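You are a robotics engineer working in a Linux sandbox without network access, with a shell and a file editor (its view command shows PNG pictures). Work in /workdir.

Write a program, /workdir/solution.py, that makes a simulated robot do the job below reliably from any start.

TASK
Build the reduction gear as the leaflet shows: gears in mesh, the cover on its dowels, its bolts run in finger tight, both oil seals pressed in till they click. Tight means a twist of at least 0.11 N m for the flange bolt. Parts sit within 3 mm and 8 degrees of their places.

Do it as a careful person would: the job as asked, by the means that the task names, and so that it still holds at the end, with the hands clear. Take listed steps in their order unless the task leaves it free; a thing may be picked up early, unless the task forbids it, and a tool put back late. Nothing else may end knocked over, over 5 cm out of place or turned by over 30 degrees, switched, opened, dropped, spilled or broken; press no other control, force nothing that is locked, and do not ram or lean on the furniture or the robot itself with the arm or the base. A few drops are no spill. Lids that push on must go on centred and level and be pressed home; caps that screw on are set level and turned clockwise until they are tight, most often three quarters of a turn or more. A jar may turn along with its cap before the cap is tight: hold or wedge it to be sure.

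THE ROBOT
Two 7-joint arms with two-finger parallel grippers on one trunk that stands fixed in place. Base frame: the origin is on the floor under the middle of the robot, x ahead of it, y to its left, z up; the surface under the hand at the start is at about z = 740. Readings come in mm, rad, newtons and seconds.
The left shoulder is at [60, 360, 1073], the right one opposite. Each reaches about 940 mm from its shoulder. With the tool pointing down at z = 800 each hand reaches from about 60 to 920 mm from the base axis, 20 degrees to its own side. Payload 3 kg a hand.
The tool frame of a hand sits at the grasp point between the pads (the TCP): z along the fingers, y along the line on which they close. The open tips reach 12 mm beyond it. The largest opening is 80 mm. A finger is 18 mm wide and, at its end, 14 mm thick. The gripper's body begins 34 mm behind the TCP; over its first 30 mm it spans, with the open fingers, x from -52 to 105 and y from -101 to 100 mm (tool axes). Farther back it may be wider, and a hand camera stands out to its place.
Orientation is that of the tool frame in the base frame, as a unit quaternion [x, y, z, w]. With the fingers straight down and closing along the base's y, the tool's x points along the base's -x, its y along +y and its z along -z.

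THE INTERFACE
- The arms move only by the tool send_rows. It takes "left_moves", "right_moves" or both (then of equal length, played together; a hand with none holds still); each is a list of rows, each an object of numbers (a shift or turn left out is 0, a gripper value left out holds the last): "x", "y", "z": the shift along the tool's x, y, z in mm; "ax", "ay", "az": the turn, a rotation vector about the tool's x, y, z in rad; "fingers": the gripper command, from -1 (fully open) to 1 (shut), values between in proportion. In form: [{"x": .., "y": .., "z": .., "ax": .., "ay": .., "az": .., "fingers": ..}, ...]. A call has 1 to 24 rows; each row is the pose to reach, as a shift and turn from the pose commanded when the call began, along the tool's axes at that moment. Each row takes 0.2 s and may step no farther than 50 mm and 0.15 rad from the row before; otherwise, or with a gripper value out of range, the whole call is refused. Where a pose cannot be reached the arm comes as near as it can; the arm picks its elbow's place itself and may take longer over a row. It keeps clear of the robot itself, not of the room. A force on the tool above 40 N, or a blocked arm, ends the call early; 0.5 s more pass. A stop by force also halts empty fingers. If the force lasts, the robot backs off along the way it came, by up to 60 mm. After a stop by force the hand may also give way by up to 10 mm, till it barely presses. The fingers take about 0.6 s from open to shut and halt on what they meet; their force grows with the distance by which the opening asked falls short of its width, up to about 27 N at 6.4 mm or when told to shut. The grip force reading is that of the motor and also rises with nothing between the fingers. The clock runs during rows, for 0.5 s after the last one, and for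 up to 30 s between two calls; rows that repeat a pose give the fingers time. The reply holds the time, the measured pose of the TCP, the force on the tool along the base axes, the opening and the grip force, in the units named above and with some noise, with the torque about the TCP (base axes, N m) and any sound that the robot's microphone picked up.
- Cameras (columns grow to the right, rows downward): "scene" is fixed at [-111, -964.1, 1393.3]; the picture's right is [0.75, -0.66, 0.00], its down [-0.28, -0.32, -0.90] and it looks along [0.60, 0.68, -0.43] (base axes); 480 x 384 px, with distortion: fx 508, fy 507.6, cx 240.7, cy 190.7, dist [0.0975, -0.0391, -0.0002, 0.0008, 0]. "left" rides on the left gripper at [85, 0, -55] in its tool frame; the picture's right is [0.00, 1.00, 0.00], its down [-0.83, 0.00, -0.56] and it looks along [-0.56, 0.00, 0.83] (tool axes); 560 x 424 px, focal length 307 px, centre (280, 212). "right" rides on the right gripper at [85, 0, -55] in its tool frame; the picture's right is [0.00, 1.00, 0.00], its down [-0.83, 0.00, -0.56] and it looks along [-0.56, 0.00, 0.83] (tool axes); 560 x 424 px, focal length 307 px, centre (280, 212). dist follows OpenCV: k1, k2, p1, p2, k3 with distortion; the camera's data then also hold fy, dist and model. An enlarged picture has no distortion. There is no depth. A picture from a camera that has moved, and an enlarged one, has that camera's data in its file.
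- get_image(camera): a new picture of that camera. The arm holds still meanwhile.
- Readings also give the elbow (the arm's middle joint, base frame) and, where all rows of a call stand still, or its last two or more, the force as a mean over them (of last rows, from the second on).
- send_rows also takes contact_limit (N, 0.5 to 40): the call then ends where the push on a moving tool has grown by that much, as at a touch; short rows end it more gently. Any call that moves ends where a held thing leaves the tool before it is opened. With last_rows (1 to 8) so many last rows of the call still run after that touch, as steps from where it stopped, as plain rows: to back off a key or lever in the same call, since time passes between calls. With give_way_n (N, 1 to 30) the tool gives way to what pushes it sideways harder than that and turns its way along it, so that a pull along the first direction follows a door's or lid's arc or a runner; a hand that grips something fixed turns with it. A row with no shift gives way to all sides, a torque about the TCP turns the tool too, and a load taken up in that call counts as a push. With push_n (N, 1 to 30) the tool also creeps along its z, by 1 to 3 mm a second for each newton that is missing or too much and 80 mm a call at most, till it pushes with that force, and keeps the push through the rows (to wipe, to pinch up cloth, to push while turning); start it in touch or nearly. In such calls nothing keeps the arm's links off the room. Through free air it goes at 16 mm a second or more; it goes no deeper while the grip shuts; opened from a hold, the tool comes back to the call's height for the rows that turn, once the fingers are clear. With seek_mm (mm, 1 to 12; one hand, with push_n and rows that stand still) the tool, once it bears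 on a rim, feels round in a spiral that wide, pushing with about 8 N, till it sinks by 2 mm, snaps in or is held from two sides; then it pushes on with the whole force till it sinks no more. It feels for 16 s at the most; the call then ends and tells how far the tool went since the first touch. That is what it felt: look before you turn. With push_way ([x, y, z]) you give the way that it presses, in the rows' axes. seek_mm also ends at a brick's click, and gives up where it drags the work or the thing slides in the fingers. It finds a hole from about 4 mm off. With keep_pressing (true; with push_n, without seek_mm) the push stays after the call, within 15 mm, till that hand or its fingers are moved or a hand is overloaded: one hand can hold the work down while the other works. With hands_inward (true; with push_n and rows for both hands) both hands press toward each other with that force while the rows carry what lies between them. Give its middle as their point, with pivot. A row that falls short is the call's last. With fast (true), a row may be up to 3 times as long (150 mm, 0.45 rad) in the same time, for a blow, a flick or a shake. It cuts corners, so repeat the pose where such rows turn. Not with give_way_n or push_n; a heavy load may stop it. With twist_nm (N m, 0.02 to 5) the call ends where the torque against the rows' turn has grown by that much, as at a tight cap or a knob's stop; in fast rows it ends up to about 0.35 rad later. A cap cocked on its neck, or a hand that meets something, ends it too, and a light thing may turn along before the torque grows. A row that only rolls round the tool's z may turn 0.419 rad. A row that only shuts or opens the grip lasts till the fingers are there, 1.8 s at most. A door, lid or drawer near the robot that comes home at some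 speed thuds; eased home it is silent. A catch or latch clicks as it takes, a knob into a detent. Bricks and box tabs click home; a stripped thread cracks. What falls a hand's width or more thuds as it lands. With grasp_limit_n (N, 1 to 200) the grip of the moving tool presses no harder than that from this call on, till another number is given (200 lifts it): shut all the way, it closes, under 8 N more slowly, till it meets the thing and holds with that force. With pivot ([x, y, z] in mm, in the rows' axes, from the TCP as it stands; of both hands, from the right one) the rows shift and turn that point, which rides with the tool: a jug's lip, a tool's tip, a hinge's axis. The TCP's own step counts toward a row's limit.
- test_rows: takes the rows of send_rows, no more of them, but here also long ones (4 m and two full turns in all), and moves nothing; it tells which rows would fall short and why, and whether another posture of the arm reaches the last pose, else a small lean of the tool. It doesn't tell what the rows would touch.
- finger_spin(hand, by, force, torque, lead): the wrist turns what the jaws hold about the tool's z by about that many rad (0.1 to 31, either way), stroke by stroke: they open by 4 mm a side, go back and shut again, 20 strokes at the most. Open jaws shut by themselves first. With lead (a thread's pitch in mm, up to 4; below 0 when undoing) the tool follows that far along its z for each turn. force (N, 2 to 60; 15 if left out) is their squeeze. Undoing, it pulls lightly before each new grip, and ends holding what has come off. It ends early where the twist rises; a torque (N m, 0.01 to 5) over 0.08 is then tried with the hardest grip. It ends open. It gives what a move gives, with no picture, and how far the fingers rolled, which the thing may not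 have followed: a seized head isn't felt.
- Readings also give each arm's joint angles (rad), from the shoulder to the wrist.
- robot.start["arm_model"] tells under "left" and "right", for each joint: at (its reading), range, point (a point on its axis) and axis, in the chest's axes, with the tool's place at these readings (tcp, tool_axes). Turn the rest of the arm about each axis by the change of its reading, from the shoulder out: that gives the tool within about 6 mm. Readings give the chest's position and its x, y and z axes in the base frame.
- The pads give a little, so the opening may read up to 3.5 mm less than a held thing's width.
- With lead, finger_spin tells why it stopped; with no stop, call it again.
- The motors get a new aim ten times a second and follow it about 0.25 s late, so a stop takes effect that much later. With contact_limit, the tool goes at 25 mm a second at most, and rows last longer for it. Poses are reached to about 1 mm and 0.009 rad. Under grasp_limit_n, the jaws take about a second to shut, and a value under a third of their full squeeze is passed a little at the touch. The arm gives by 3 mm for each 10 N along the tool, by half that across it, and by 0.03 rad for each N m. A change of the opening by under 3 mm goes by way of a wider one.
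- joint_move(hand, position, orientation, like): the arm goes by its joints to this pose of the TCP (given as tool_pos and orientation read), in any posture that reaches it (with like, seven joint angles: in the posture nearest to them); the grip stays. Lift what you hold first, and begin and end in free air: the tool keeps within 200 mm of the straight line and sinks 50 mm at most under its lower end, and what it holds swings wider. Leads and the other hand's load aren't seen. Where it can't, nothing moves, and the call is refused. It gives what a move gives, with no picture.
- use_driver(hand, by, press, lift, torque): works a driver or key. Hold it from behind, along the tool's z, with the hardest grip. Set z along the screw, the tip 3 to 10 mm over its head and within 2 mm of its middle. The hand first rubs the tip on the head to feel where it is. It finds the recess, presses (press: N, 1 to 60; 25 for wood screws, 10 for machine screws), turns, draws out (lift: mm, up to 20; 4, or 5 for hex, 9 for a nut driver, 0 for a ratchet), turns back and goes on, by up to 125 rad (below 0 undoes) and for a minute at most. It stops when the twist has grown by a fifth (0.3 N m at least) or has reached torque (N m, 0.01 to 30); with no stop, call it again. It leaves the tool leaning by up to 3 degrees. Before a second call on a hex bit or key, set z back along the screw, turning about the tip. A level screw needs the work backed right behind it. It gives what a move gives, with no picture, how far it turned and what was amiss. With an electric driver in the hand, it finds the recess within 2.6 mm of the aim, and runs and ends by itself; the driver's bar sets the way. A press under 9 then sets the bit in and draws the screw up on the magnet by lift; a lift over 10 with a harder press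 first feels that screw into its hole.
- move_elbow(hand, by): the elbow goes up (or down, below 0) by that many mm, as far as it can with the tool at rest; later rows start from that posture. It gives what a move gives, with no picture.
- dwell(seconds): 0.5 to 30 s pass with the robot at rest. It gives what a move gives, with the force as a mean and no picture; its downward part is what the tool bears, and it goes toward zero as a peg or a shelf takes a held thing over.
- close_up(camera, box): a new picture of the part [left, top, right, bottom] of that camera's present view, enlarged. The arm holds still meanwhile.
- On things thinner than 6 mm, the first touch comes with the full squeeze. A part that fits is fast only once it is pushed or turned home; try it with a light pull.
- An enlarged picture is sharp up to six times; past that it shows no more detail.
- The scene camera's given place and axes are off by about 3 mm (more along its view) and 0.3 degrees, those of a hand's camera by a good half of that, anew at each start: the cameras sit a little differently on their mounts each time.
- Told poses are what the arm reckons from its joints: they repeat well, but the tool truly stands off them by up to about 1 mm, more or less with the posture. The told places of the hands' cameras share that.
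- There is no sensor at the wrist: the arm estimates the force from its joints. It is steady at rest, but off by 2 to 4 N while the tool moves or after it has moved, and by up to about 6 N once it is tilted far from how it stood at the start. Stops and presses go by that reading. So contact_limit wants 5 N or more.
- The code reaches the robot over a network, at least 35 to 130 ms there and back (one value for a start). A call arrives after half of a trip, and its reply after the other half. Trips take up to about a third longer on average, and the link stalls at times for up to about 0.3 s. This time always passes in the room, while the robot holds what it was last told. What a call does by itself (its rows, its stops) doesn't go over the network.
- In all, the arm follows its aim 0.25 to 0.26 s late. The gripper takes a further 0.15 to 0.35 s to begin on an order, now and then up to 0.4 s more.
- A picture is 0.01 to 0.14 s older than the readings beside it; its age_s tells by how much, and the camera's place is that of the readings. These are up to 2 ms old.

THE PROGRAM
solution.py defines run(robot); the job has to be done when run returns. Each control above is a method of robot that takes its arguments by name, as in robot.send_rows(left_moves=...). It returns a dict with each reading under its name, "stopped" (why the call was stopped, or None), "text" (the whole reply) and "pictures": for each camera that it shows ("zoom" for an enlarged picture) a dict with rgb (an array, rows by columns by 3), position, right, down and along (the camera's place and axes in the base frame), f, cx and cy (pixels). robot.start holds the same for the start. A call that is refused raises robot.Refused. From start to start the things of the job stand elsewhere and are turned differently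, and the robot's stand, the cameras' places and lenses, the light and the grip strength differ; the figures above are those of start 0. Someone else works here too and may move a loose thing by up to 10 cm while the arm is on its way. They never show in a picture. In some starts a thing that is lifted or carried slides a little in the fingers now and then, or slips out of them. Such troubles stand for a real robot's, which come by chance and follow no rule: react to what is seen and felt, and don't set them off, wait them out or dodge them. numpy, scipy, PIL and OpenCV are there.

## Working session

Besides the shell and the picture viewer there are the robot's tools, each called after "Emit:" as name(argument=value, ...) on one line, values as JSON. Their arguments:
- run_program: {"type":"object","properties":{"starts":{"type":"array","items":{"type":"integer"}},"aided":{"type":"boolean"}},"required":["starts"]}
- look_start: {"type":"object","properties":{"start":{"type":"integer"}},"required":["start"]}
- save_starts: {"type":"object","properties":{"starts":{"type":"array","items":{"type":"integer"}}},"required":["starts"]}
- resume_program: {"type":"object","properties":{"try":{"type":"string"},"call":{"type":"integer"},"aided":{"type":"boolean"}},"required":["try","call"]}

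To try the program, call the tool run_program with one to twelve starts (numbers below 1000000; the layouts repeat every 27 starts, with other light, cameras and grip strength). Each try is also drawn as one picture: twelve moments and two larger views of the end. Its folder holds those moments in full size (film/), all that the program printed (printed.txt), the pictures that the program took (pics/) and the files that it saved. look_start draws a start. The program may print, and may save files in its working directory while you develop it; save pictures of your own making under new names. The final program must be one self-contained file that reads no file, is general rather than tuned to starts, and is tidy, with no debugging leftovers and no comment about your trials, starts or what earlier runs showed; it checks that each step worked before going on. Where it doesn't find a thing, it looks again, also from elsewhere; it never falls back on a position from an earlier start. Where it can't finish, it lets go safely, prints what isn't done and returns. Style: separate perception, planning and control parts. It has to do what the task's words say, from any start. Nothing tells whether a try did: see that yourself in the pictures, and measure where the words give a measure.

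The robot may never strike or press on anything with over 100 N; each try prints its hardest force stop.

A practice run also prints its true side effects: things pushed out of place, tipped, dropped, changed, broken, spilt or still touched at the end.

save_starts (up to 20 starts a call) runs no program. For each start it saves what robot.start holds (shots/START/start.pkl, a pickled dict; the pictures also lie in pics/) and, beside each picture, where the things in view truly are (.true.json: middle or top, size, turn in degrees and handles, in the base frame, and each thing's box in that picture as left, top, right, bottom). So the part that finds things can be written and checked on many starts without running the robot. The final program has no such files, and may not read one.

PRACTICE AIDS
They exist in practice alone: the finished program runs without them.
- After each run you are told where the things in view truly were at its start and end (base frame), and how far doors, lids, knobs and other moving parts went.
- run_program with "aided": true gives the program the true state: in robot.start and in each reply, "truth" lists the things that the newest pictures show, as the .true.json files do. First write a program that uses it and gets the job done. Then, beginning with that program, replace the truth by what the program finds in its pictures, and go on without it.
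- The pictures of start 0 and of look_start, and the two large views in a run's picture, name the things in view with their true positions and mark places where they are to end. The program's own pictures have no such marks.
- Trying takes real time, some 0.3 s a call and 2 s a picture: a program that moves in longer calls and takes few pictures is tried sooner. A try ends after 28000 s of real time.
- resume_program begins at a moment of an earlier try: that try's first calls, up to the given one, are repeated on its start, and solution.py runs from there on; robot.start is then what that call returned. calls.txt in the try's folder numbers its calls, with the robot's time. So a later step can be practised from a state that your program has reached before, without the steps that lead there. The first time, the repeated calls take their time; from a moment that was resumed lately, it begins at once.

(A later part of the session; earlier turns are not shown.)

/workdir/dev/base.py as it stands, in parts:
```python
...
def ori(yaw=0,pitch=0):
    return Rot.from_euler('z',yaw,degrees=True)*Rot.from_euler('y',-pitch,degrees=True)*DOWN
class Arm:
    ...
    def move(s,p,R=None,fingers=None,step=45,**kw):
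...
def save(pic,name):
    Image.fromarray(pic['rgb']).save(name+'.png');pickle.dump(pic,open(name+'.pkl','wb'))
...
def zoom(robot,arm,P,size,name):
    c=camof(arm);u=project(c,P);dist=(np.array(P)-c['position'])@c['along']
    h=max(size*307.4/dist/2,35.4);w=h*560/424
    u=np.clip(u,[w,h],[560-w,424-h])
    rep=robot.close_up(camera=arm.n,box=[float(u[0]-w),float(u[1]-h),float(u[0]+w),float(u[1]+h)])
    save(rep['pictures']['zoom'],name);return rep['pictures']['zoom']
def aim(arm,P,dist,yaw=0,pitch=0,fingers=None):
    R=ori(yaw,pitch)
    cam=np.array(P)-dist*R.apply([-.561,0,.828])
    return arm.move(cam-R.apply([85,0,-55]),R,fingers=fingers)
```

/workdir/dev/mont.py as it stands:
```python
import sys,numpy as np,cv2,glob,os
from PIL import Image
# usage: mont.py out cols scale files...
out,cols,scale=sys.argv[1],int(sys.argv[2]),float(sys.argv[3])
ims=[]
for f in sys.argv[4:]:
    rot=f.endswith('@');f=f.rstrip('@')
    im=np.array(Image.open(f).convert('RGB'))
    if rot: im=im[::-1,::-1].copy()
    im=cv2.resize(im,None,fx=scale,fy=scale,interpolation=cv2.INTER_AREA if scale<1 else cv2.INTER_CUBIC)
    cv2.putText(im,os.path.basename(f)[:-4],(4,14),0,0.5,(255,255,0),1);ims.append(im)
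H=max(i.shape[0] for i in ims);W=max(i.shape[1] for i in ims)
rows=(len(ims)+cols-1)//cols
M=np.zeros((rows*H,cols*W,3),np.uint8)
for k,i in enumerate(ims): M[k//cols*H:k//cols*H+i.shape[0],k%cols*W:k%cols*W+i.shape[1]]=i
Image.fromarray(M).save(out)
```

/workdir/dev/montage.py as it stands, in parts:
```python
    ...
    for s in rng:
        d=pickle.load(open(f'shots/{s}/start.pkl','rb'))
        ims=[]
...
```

Emit:
run_program(starts=[0])

```text
start 0: the program ran to its end; ended at 45 s after 33 calls; force stops 0; side effects: none; picture: runs/006_start0/film.png
truly, at the start (base frame, mm): shaft bearing middle [620.0, 62.0, 745.0], turned -61.0 degrees; shaft bearing middle [682.0, 181.0, 745.0], turned -107.0 degrees; shaft bearing middle [765.0, 180.0, 745.0], turned -81.0 degrees; shaft bearing middle [700.0, 246.0, 745.0], turned -123.0 degrees; shaft bearing middle [587.0, 311.0, 745.0], turned -123.0 degrees; shaft bearing middle [625.0, 213.0, 745.0], turned -109.0 degrees; long pinion shaft middle [826.0, 296.0, 788.0], turned -86.0 degrees; short pinion shaft middle [835.0, 173.0, 771.0], turned -86.0 degrees; output shaft middle [830.0, 235.0, 788.0], turned -86.0 degrees; large gear middle [680.0, 426.0, 747.0], turned -55.0 degrees; large gear middle [858.0, 432.0, 747.0], turned -112.0 degrees; spacer sleeve middle [868.0, -373.0, 747.0], turned -71.0 degrees; gear cover middle [828.0, -247.0, 776.0], turned -88.0 degrees; dowel pin middle [683.0, -183.0, 758.0], turned -85.0 degrees; dowel pin middle [687.0, -226.0, 758.0], turned -85.0 degrees; flange bolt middle [729.0, -294.0, 779.0], turned -119.0 degrees
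truly, at the end (base frame, mm): shaft bearing middle [620.0, 62.0, 745.0], turned -61.0 degrees; shaft bearing middle [682.0, 181.0, 745.0], turned -107.0 degrees; shaft bearing middle [765.0, 180.0, 745.0], turned -81.0 degrees; shaft bearing middle [700.0, 246.0, 745.0], turned -123.0 degrees; shaft bearing middle [587.0, 311.0, 745.0], turned -123.0 degrees; shaft bearing middle [625.0, 213.0, 745.0], turned -109.0 degrees; long pinion shaft middle [826.0, 296.0, 788.0], turned -86.0 degrees; short pinion shaft middle [835.0, 173.0, 771.0], turned -86.0 degrees; output shaft middle [830.0, 235.0, 788.0], turned -86.0 degrees; large gear middle [680.0, 426.0, 747.0], turned -55.0 degrees; large gear middle [858.0, 432.0, 747.0], turned -112.0 degrees; spacer sleeve middle [868.0, -373.0, 747.0], turned -71.0 degrees; gear cover middle [828.0, -247.0, 776.0], turned -88.0 degrees; dowel pin middle [683.0, -183.0, 758.0], turned -85.0 degrees; dowel pin middle [687.0, -226.0, 758.0], turned -85.0 degrees; flange bolt middle [729.0, -294.0, 779.0], turned -119.0 degrees
torque: [0.06, 0.04, 0.12]
left_finger_gap: 80.0
left_gripper_force: 0.1
left_joint angles: [0.031, -0.223, -0.12, 2.517, -0.037, 0.843, -0.068]
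left_elbow: [70.0, 370.1, 1399.0]
right_tool_pos: [775.5, 9.6, 909.1]
right_orientation: [-0.706, 0.708, 0.001, -0.001]
right_ft_force: [0.3, -1.9, -0.4]
right_torque: [0.22, 0.14, 0.01]
right_finger_gap: 40.2
right_gripper_force: 0.0
right_joint angles: [0.389, 1.23, 0.284, 0.531, -0.272, 1.4, -1.033]
right_elbow: [350.9, -216.2, 1103.9]
right hand out of reach, approached as far as the arm can: row 6 (row 6: the arm is stretched; short by 18.0 mm and 0.0 rad)
right joints allow a turn about the tool's z of: [3.142, -2.618]
chest position: [-0.0, 0.1, 1073.0]
chest axes: [[1.0, 0.0001, 0.0], [-0.0001, 1.0, -0.0001], [0.0, 0.0001, 1.0]]
time_s: 44.1
left_tool_pos: [500.2, 399.8, 1000.0]
left_orientation: [0.003, 1.0, 0.0, 0.002]
left_ft_force: [-0.3, -0.4, 0.9]
left_torque: [0.06, 0.04, 0.12]
left_finger_gap: 80.0
left_gripper_force: 0.1
left_joint angles: [0.031, -0.223, -0.12, 2.517, -0.037, 0.843, -0.068]
left_elbow: [70.0, 370.1, 1399.0]
right_tool_pos: [775.5, 9.6, 909.1]
right_orientation: [-0.706, 0.708, 0.001, -0.001]
right_ft_force: [0.3, -1.9, -0.4]
right_torque: [0.22, 0.14, 0.01]
right_finger_gap: 40.2
right_gripper_force: 0.0
right_joint angles: [0.389, 1.23, 0.284, 0.531, -0.272, 1.4, -1.033]
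right_elbow: [350.9, -216.2, 1103.9]
right hand out of reach, approached as far as the arm can: row 6 (row 6: the arm is stretched; short by 18.0 mm and 0.0 rad)
right joints allow a turn about the tool's z of: [3.142, -2.618]
chest position: [-0.0, 0.1, 1073.0]
chest axes: [[1.0, 0.0001, 0.0], [-0.0001, 1.0, -0.0001], [0.0, 0.0001, 1.0]]
time_s: 44.9
left_tool_pos: [500.3, 399.7, 1000.0]
left_orientation: [0.003, 1.0, 0.0, 0.002]
left_ft_force: [-0.4, -0.4, 0.8]
left_torque: [-0.02, 0.0, 0.19]
left_finger_gap: 80.0
left_gripper_force: 0.0
left_joint angles: [0.031, -0.223, -0.12, 2.517, -0.037, 0.843, -0.068]
left_elbow: [70.0, 370.1, 1399.0]
right_tool_pos: [775.5, 9.9, 919.2]
right_orientation: [-0.706, 0.708, 0.0, 0.0]
right_ft_force: [0.6, -0.5, -1.3]
right_torque: [0.01, 0.24, -0.07]
right_finger_gap: 40.2
right_gripper_force: 0.1
right_joint angles: [0.398, 1.246, 0.286, 0.478, -0.274, 1.436, -1.038]
right_elbow: [350.2, -213.0, 1099.1]
right joints allow a turn about the tool's z of: [3.142, -2.618]
chest position: [0.1, 0.0, 1073.0]
chest axes: [[1.0, 0.0, -0.0001], [0.0, 1.0, 0.0], [0.0001, 0.0, 1.0]]
```

```bash
cd /workdir; d=$(ls -d runs/* | tail -1); cd $d; grep -v -E "^(left_|chest)" printed.txt | cut -c1-900 | head -80;  python3 ../../dev/mont.py ../../dev/b.png 4 0.8 base?.png@ cover?.png@ bolts.png@ sleeve.png@ dowels.png@ seal.png@ 2>/dev/null || python3 ../../dev/mont.py ../../dev/b.png 4 0.8 base{0,1,2,3}.png@ cover{0,1,2,3}.png@ bolts.png@ sleeve.png@ dowels.png@ seal.png@ grip0.png@ grip1.png@
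```

```text
{'stopped': None, 'text': 'right hand would fall short: row 2, 3 (row 2: the arm is stretched; short by 16.0 mm and 0.0 rad; no clear posture reaches the last pose from here)', 'right hand would fall short': 'row 2, 3 (row 2: the arm is stretched; short by 16.0 mm and 0.0 rad; no clear posture reaches the last pose from here)', 'pictures': {}}
STOP None [820.  50. 900.] 
 time_s: 44.1
right_tool_pos: [775.5, 9.6, 909.1]
right_orientation: [-0.706, 0.708, 0.001, -0.001]
right_ft_force: [0.3, -1.9, -0.4]
right_torque: [0.22, 0.14, 0.01]
right_finger_gap: 40.2
right_gripper_force: 0.0
right_joint angles: [0.389, 1.23, 0.284, 0.531, -0.272, 1.4, -1.033]
right_elbow: [350.9, -216.2, 1103.9]
right hand out of reach, approached as far as the arm can: row 6 (row 6: the arm is stretched; short by 18.0 mm and 0.0 rad)
right joints allow a turn about the tool's z of: [3.142, -2.618]
time_s: 44.1
right_tool_pos: [775.5, 9.6, 909.1]
right_orientation: [-0.706, 0.708, 0.001, -0.001]
right_ft_force: [0.3, -1.9, -0.4]
right_torque: [0.22, 0.14, 0.01]
right_finger_gap: 40.2
right_gripper_force: 0.0
right_joint angles: [0.389, 1.23, 0.284, 0.531, -0.272, 1.4, -1.033]
right_elbow: [350.9, -216.2, 1103.9]
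right hand out of reach, approached as far as the arm can: row 6 (row 6: the arm is stretched; short by 18.0 mm and 0.0 rad)
right joints allow a turn about the tool's z of: [3.142, -2.618]
time_s: 44.9
right_tool_pos: [775.5, 9.9, 919.2]
right_orientation: [-0.706, 0.708, 0.0, 0.0]
right_ft_force: [0.6, -0.5, -1.3]
right_torque: [0.01, 0.24, -0.07]
right_finger_gap: 40.2
right_gripper_force: 0.1
right_joint angles: [0.398, 1.246, 0.286, 0.478, -0.274, 1.436, -1.038]
right_elbow: [350.2, -213.0, 1099.1]
right joints allow a turn about the tool's z of: [3.142, -2.618]
```

View /workdir/dev/b.png

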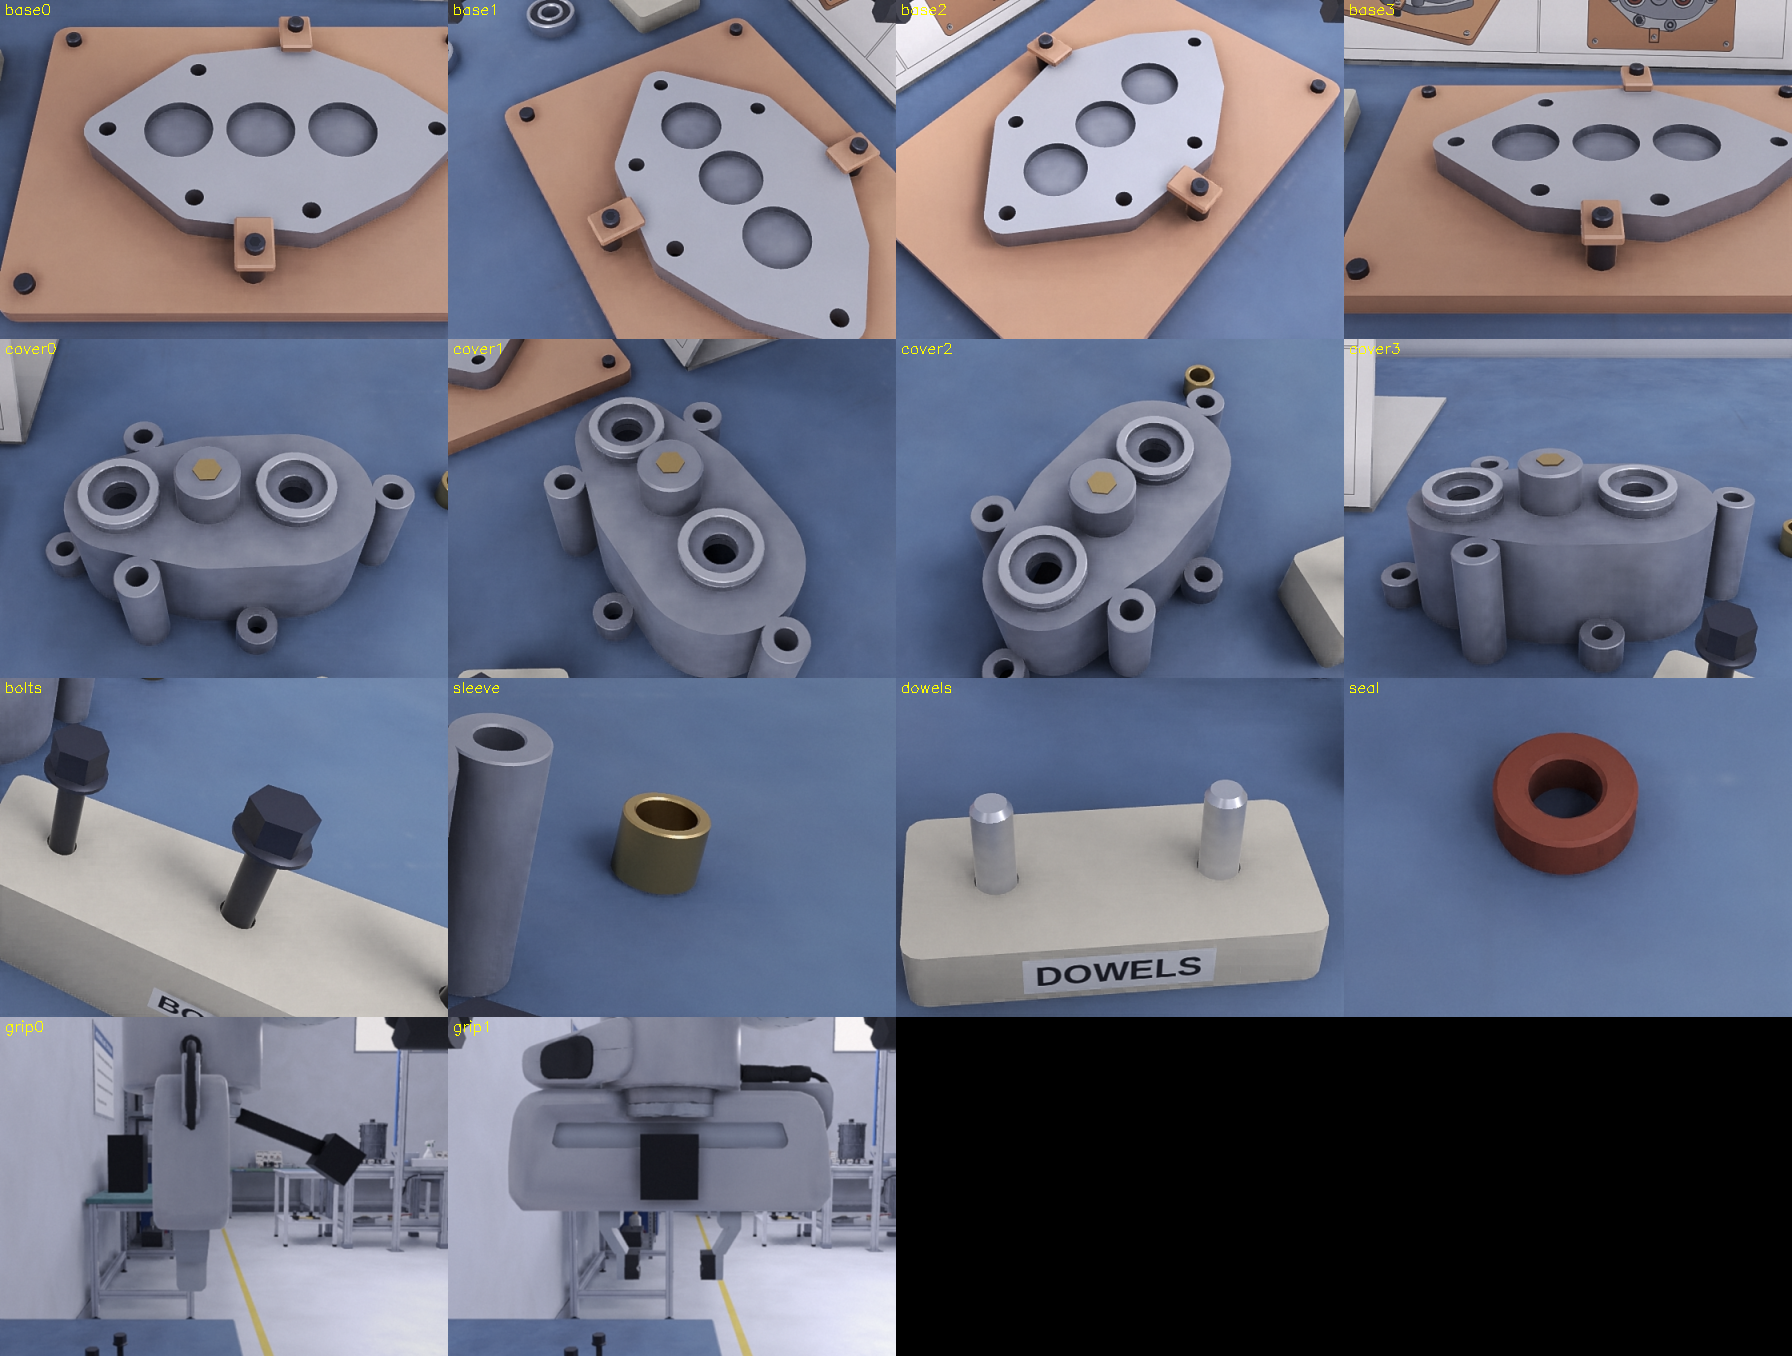

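```bash
cd /workdir && cat > dev/geo.py <<'E'
import numpy as np, cv2, pickle, json
from PIL import Image
from scipy.optimize import least_squares
from scipy.ndimage import map_coordinates, gaussian_filter
from scipy.spatial.transform import Rotation as Rot
class V:
    def __init__(s,p):
        if isinstance(p,str):
            if p.endswith('.pkl'): p=pickle.load(open(p,'rb'))
            else:
                d=json.load(open(p[:-4]+'.json'));d['rgb']=np.array(Image.open(p).convert('RGB'));p=d
        s.rgb=p['rgb'];s.C=np.array(p['position'],float);M=np.array([p['right'],p['down'],p['along']],float)
        u,_,vt=np.linalg.svd(M);s.M=u@vt;s.f=p['f'];s.c=np.array([p['cx'],p['cy']])-0.5
        s.g=gaussian_filter(s.rgb.astype(np.float32).mean(2),0.8)
    def proj(s,P):
        q=(np.asarray(P,float)-s.C)@s.M.T
        return s.c+s.f*q[...,:2]/q[...,2:]
    def ray(s,u):
        u=np.asarray(u,float);d=np.concatenate([(u-s.c)/s.f,np.ones(u.shape[:-1]+(1,))],-1)
        return d@s.M
    def hit(s,u,z):
        d=s.ray(u);return s.C+d*((z-s.C[2])/d[...,2:])
    def plan(s,z,x0,x1,y0,y1,res):
        X,Y=np.meshgrid(np.arange(x1,x0,-res),np.arange(y1,y0,-res),indexing='ij')
        u=s.proj(np.stack([X,Y,np.full_like(X,z)],-1)).astype(np.float32)
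        return cv2.remap(s.rgb,u[...,0],u[...,1],cv2.INTER_CUBIC)
def circ(c,r,n=60):
    a=np.arange(n)*2*np.pi/n
    return np.asarray(c)+r*np.stack([np.cos(a),np.sin(a),0*a],-1)
def edges(v,P,Q,half,pol):
    u=v.proj(P);t=v.proj(Q)-u;t/=np.linalg.norm(t,axis=1)[:,None]
    n=np.stack([t[:,1],-t[:,0]],1)
    o=np.sign(((u-u.mean(0))*n).sum(1).mean());n*=o
    s=np.arange(-half,half+.01,.25)
    S=u[:,None]+s[None,:,None]*n[:,None]
    I=map_coordinates(v.g,[S[...,1],S[...,0]],order=3,mode='nearest')
    G=np.gradient(I,axis=1)*4
    G=np.abs(G) if pol==0 else G*pol
    k=G.argmax(1);ok=(k>0)&(k<len(s)-1)&(G.max(1)>2)&(u[:,0]>5)&(u[:,0]<555)&(u[:,1]>5)&(u[:,1]<419)
    return u+s[k][:,None]*n,n,ok
def tri(vs,us):
    A=np.zeros((3,3));b=np.zeros(3)
    for v,u in zip(vs,us):
        d=v.ray(u);d/=np.linalg.norm(d);W=np.eye(3)-np.outer(d,d);A+=W;b+=W@v.C
    return np.linalg.solve(A,b)
E
cat > dev/m_base.py <<'E'
import sys;sys.path.insert(0,'dev')
from geo import *
d='runs/006_start0/'
vs=[V(d+f'base{i}.pkl') for i in range(4)]
def m(k,x,y): return np.array([559-(x-448*k)/.8,423-y/.8])
pts={'L':[(107,128),(661,85),(1007,213),(1456,142)],'R':[(437,128),(839,318),(1194,42),(1778,141)],'FL':[(198,69),(757,108),(1015,121),(1545,103)],'NL':[(194,197),(636,164),(1123,199),(1540,190)],'NR':[(311,210),(675,248),(1194,142),(1660,200)],
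'p0':[(178,129),(691,125),(1055,169),(1525,142)],'p1':[(260,129),(731,177),(1105,123),(1606,142)],'p2':[(343,129),(777,237),(1149,83),(1687,142)]}
P0={k:tri(vs,[m(i,*p) for i,p in enumerate(v)]) for k,v in pts.items()}
for k in P0: print(k,P0[k].round(2))
names=list(P0)
def unpack(x):
    return x[:16].reshape(8,2),x[16:24],x[24],x[25:31]
def cam(v,dl):
    w=V.__new__(V);w.__dict__=dict(v.__dict__);w.C=v.C+dl[:3]@v.M;w.M=Rot.from_rotvec(dl[3:]).as_matrix()@v.M;return w
x=np.concatenate([np.array([P0[k][:2] for k in names]).ravel(),[4.2]*5+[16.2]*3,[np.mean([P0[k][2] for k in names])],np.zeros(6)])
for half in [8,5,3,2]:
    xy,r,z,dl=unpack(x);obs=[]
    for v in vs:
        w=cam(v,dl)
        for j in range(8):
            P=circ([*xy[j],z],r[j]);e,n,ok=edges(w,P,np.roll(P,-1,0)-np.roll(P,1,0)+P,half,1);obs.append((v,j,e,n,ok))
    def res(x):
        xy,r,z,dl=unpack(x);out=[]
        for v,j,e,n,ok in obs: out.append(((cam(v,dl).proj(circ([*xy[j],z],r[j]))-e)*n).sum(1)[ok])
        out+= [dl[:3]/1.7*.5,dl[3:]/.003*.5]
        return np.concatenate(out)
    s=least_squares(res,x,loss='soft_l1',f_scale=.5,x_scale='jac');x=s.x;print(half,np.std(s.fun))
xy,r,z,dl=unpack(x);print('z',z,'dl',dl.round(4))
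ax=xy[7]-xy[5];ax/=np.linalg.norm(ax);print('centre',xy[6],'yaw',np.degrees(np.arctan2(ax[1],ax[0])))
for j,k in enumerate(names): q=xy[j]-xy[6];print(k,round(q@ax,2),round(q@[-ax[1],ax[0]],2),'r',r[j].round(2))
E
python3 dev/m_base.py
```

```text
L [788.52  73.41 764.1 ]
R [788.62 -80.05 763.85]
FL [825.83  32.13 764.27]
NL [751.04  32.1  764.17]
NR [744.71 -17.93 763.91]
p0 [788.5   40.48 763.77]
p1 [788.56   2.04 763.71]
p2 [788.67 -36.43 763.47]
8 0.21909063430918477
5 0.21491180590647
3 0.21571505807953606
2 0.2164353387772845
z 762.7307028202127 dl [-3.34600e-01 -1.12990e+00 -1.15209e+01  5.00000e-04  1.00000e-04
  3.00000e-03]
centre [789.58002819   0.99700712] yaw -89.82639488798958
L -74.76 0.02 r 4.14
R 86.15 0.03 r 4.2
FL -31.38 39.23 r 4.16
NL -31.38 -39.18 r 4.21
NR 20.95 -45.98 r 4.15
p0 -40.07 -0.0 r 16.8
p1 0.0 0.0 r 16.79
p2 40.08 -0.0 r 16.8
```

```bash
cd /workdir && cat > dev/m_starts.py <<'E'
import sys;sys.path.insert(0,'dev')
from geo import *
tiles=[]
for s in range(20):
    d=pickle.load(open(f'shots/{s}/start.pkl','rb'))
    t=json.load(open(f'shots/{s}/pics/000_scene.true.json'))['things']
    out=[]
    for x in t:
        c=np.array(x['centre'][:2]);sh=np.array([60,360 if c[1]>0 else -360]);r=np.linalg.norm(c-sh)
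        if r>795: out.append(f"{x['name'][:5]} {r:.0f}")
    print(s,out)
    a=V(d['pictures']['left']).plan(760,500,1000,-520,520,2.5);b=V(d['pictures']['right']).plan(760,500,1000,-520,520,2.5)
    m=b.copy();m[:,:140]=a[:,:140];z=m.sum(2)==0;m[z]=a[z]
    for x in (700,800,900): cv2.line(m,(0,int((1000-x)/2.5)),(416,int((1000-x)/2.5)),(255,255,0),1)
    cv2.line(m,(208,0),(208,200),(255,255,0),1);cv2.putText(m,str(s),(4,14),0,0.5,(255,255,0),1)
    tiles.append(m)
Image.fromarray(np.vstack([np.hstack(tiles[i*4:i*4+4]) for i in range(5)])).save('dev/a.png')
E
python3 dev/m_starts.py
cat dev/base.py > solution.py; cat >> solution.py <<'E'
def run(robot):
    R=Arm(robot,'right');L=Arm(robot,'left')
    R.move([600,-100,950],ori(0),fingers=-1)
    rep=robot.close_up(camera='right',box=[60,270,260,421]);save(rep['pictures']['zoom'],'own0')
    aim(L,[600,-140,950],240,-90,56);zoom(robot,L,[600,-140,960],60,'grip0')
    R.move([600,-100,950],ori(35))
    P=R.p+R.R.apply([0,-40,0]);zoom(robot,L,P,50,'grip1')
    R.move([600,-100,950],ori(90),fingers=.6)
    zoom(robot,L,R.p+[0,0,10],70,'grip2')
    rep=robot.close_up(camera='right',box=[180,270,380,421]);save(rep['pictures']['zoom'],'own1')
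    R.move([600,-100,950],ori(0),fingers=1);R.move(R.p);R.move(R.p)
    rep=robot.close_up(camera='right',box=[180,270,380,421]);save(rep['pictures']['zoom'],'own2')
    print(rep['text'])
E
```

```text
0 ['short 797', 'large 801', 'space 808']
1 ['large 872', 'gear  814']
2 ['short 799']
3 ['space 798', 'gear  810']
4 ['large 819', 'space 813']
5 ['large 846', 'gear  813']
6 ['short 802', 'space 816']
7 ['long  826', 'outpu 803', 'gear  835']
8 ['long  799', 'short 798', 'outpu 796', 'large 818', 'gear  828']
9 ['large 861', 'gear  823']
10 ['short 804']
11 ['shaft 808', 'large 854', 'gear  801']
12 ['long  811', 'gear  842']
13 ['large 857', 'gear  801']
14 ['long  811', 'large 801']
15 ['large 849']
16 ['gear  827']
17 ['short 797', 'space 853', 'gear  808']
18 ['space 840']
19 ['large 820', 'gear  830']
```

Emit:
run_program(starts=[0])

```text
start 0: the program ran to its end; ended at 15 s after 13 calls; force stops 0; side effects: none; picture: runs/007_start0/film.png
truly, at the start (base frame, mm): shaft bearing middle [620.0, 62.0, 745.0], turned -61.0 degrees; shaft bearing middle [682.0, 181.0, 745.0], turned -107.0 degrees; shaft bearing middle [765.0, 180.0, 745.0], turned -81.0 degrees; shaft bearing middle [700.0, 246.0, 745.0], turned -123.0 degrees; shaft bearing middle [587.0, 311.0, 745.0], turned -123.0 degrees; shaft bearing middle [625.0, 213.0, 745.0], turned -109.0 degrees; long pinion shaft middle [826.0, 296.0, 788.0], turned -86.0 degrees; short pinion shaft middle [835.0, 173.0, 771.0], turned -86.0 degrees; output shaft middle [830.0, 235.0, 788.0], turned -86.0 degrees; large gear middle [680.0, 426.0, 747.0], turned -55.0 degrees; large gear middle [858.0, 432.0, 747.0], turned -112.0 degrees; spacer sleeve middle [868.0, -373.0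, 747.0], turned -71.0 degrees; gear cover middle [828.0, -247.0, 776.0], turned -88.0 degrees; dowel pin middle [683.0, -183.0, 758.0], turned -85.0 degrees; dowel pin middle [687.0, -226.0, 758.0], turned -85.0 degrees; flange bolt middle [729.0, -294.0, 779.0], turned -119.0 degrees
truly, at the end (base frame, mm): shaft bearing middle [620.0, 62.0, 745.0], turned -61.0 degrees; shaft bearing middle [682.0, 181.0, 745.0], turned -107.0 degrees; shaft bearing middle [765.0, 180.0, 745.0], turned -81.0 degrees; shaft bearing middle [700.0, 246.0, 745.0], turned -123.0 degrees; shaft bearing middle [587.0, 311.0, 745.0], turned -123.0 degrees; shaft bearing middle [625.0, 213.0, 745.0], turned -109.0 degrees; long pinion shaft middle [826.0, 296.0, 788.0], turned -86.0 degrees; short pinion shaft middle [835.0, 173.0, 771.0], turned -86.0 degrees; output shaft middle [830.0, 235.0, 788.0], turned -86.0 degrees; large gear middle [680.0, 426.0, 747.0], turned -55.0 degrees; large gear middle [858.0, 432.0, 747.0], turned -112.0 degrees; spacer sleeve middle [868.0, -373.0, 747.0], turned -71.0 degrees; gear cover middle [828.0, -247.0, 776.0], turned -88.0 degrees; dowel pin middle [683.0, -183.0, 758.0], turned -85.0 degrees; dowel pin middle [687.0, -226.0, 758.0], turned -85.0 degrees; flange bolt middle [729.0, -294.0, 779.0], turned -119.0 degrees
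2.80 times; it has an f, cx and cy of its own
```

```bash
cd /workdir; d=$(ls -d runs/* | tail -1); cd $d; python3 ../../dev/mont.py ../../dev/b.png 3 1 grip{0,1,2}.png@ own{0,1,2}.png
```

```text
(no output)
```

View /workdir/dev/a.png

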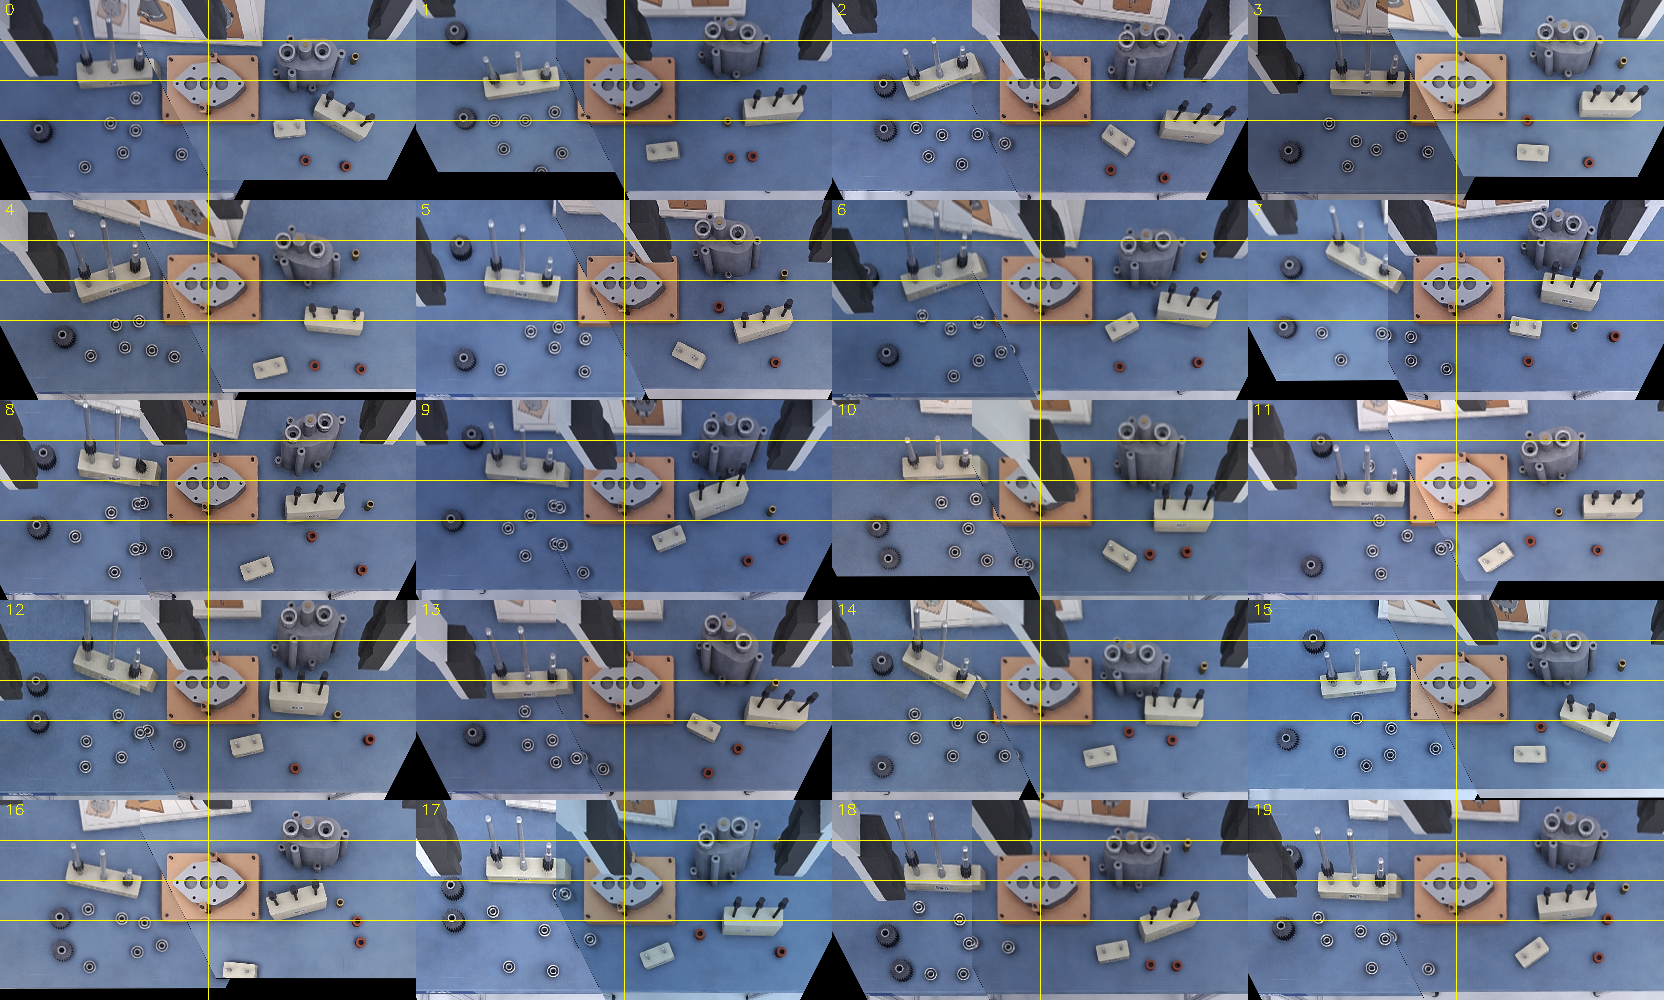

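View /workdir/dev/b.png

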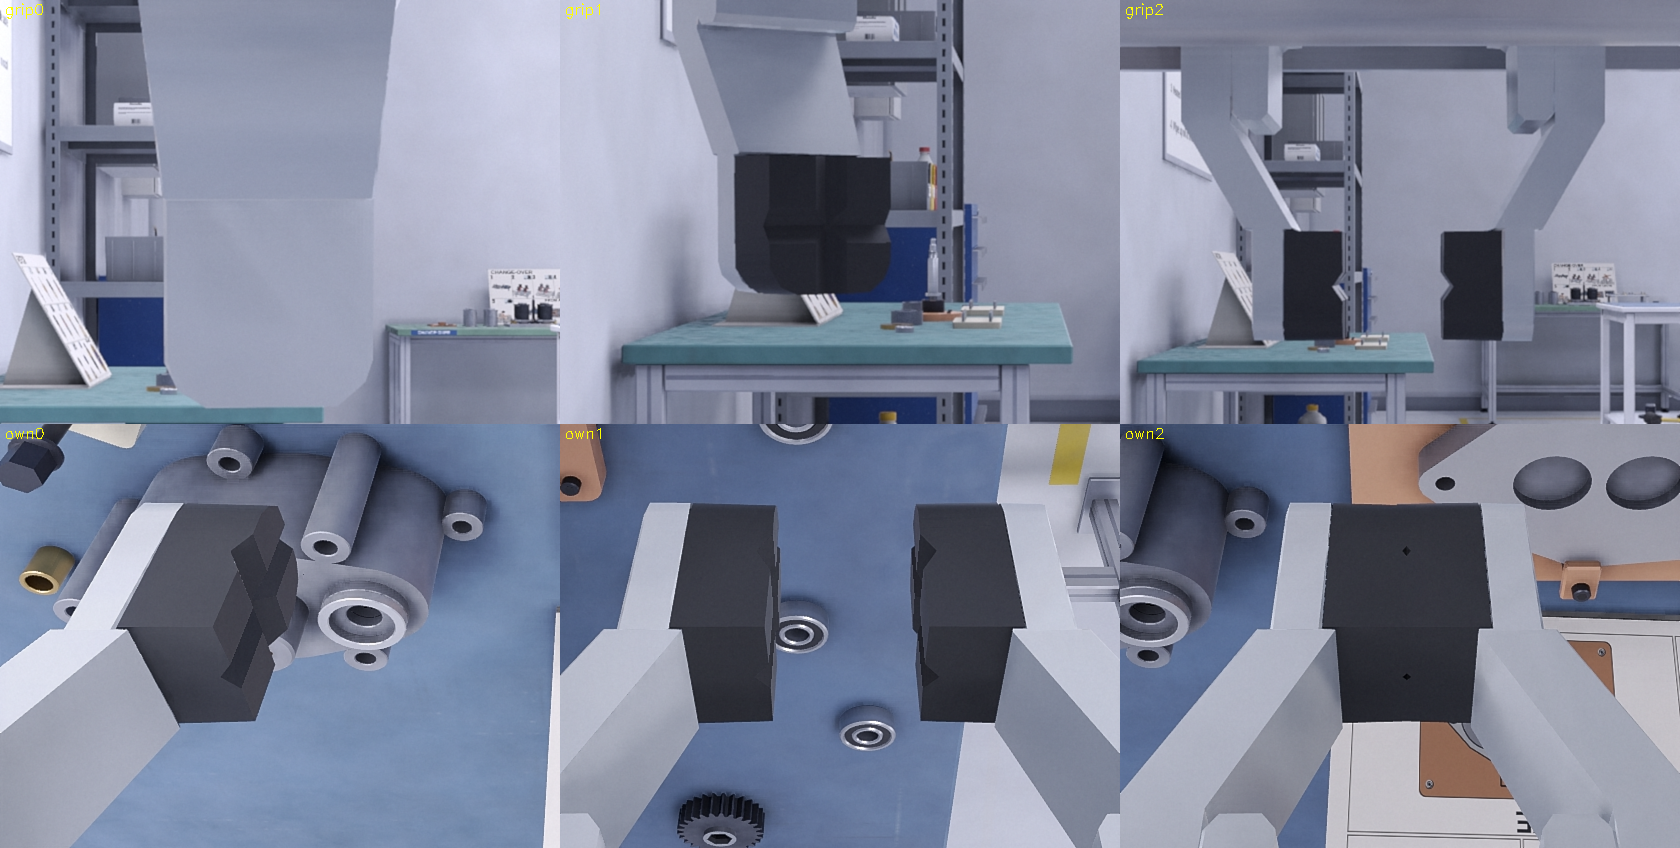

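```bash
cd /workdir && cat > dev/base2.py <<'E'
import numpy as np, cv2, pickle, time
from scipy.spatial.transform import Rotation as Rot
from PIL import Image
np.set_printoptions(precision=2,suppress=True,linewidth=160)
DOWN=Rot.from_quat([0,1,0,0])
def ori(az=0,lean=0):
    # az: azimuth of the camera side; lean: fingers point toward that side
    return Rot.from_euler('z',az-180,degrees=True)*Rot.from_euler('y',lean,degrees=True)*DOWN
LOG=[]
class Arm:
    def __init__(s,robot,name):
        s.r=robot;s.n=name;s.rep=robot.start
    @property
    def p(s): return np.array(s.rep[s.n+'_tool_pos'],float)
    @property
    def R(s): return Rot.from_quat(s.rep[s.n+'_orientation'])
    @property
    def F(s): return np.array(s.rep[s.n+'_ft_force'],float)
    def extra(s):
        return [l for l in s.rep['text'].split('\n') if not l.startswith(('left_','right_','chest','time_s')) and 'joints allow' not in l]
    def st(s,tag=''):
        print(tag,'t',s.rep['time_s'],'p',s.p,'F',s.F,'T',s.rep[s.n+'_torque'],'gap',s.rep[s.n+'_finger_gap'],'gf',s.rep[s.n+'_gripper_force'],s.rep['stopped'],s.extra())
    def rel(s,d,rv=(0,0,0),fingers=None,step=45,hold=0,**kw):
        d=s.R.inv().apply(d);rv=np.array(rv,float)
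        n=int(max(1,np.ceil(np.linalg.norm(d)/step),np.ceil(np.linalg.norm(rv)/0.14)))
        rows=[]
        for i in list(range(1,n+1))+[n]*hold:
            t=i/n;row=dict(zip(['x','y','z','ax','ay','az'],map(float,[*(d*t),*(rv*t)])))
            if fingers is not None: row['fingers']=fingers
            rows.append(row)
        s.rep=s.r.send_rows(**{s.n+'_moves':rows},**kw)
        if s.rep['stopped'] or s.extra(): s.st('!')
        return s.rep
    def move(s,p,R=None,**kw):
        R=s.R if R is None else R
        return s.rel(np.array(p,float)-s.p,(s.R.inv()*R).as_rotvec(),**kw)
    def err(s,p,R): return np.r_[s.p-p,(R.inv()*s.R).as_rotvec()*1000]
def save(pic,name,arm=None):
    Image.fromarray(pic['rgb']).save(name+'.png');pic=dict(pic)
    if arm: pic['rep']={k:v for k,v in arm.rep.items() if k!='pictures'}
    pickle.dump(pic,open(name+'.pkl','wb'))
def project(pic,P):
    d=np.asarray(P,float)-pic['position']
    z=d@pic['along']
    return np.stack([pic['cx']+pic['f']*(d@pic['right'])/z,pic['cy']+pic['f']*(d@pic['down'])/z],-1)
def camof(arm):
    return dict(position=arm.p+arm.R.apply([85,0,-55]),right=arm.R.apply([0,1,0]),down=arm.R.apply([-.828,0,-.561]),along=arm.R.apply([-.561,0,.828]),f=307.4,cx=280,cy=212)
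def zoom(robot,arm,P,size,name):
    c=camof(arm);u=project(c,P);dist=(np.array(P)-c['position'])@c['along']
    h=min(212,max(size*307.4/dist/2,35.4));w=h*560/424
    u=np.clip(u,[w,h],[560-w,424-h])
    rep=robot.close_up(camera=arm.n,box=[float(u[0]-w),float(u[1]-h),float(u[0]+w),float(u[1]+h)])
    save(rep['pictures']['zoom'],name,arm);return rep['pictures']['zoom']
def aimpose(P,dist,az,lean):
    R=ori(az,lean)
    cam=np.array(P)-dist*R.apply([-.561,0,.828])
    return cam-R.apply([85,0,-55]),R
E
cat dev/base2.py > solution.py; cat >> solution.py <<'E'
def run(robot):
    R=Arm(robot,'right');L=Arm(robot,'left')
    B=np.array([790,0,764.])
    for A,sg in ((L,1),(R,-1)):
        save(robot.close_up(camera=A.n,box=[50,250,280,424])['pictures']['zoom'],f'{A.n}_fa',A)
        save(robot.close_up(camera=A.n,box=[280,250,510,424])['pictures']['zoom'],f'{A.n}_fb',A)
        k=0
        for az,lean,dist in [(180,0,200),(180,0,290),(180,-15,200),(135,0,200),(90,0,200),(45,10,200),(0,15,200),(-30,15,200),(-45,20,170),(-30,30,200),(-30,30,280)]:
            p,Q=aimpose(B,dist,az*sg,lean)
            A.move(p,Q);e0=A.err(p,Q);A.rel([0,0,0]);e1=A.err(p,Q);A.move(p,Q);e2=A.err(p,Q);A.move(p,Q);e3=A.err(p,Q)
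            print(A.n,az,lean,p,A.rep[A.n+'_joint angles'],A.F);print('  ',e0,e1);print('  ',e2,e3)
            zoom(robot,A,B,150 if abs(az)>150 or abs(az)<50 else 180,f'{A.n}_{k:02d}');k+=1
        A.move([550,350*sg,1000],ori(0,0))
E
```

```text
(no output)
```

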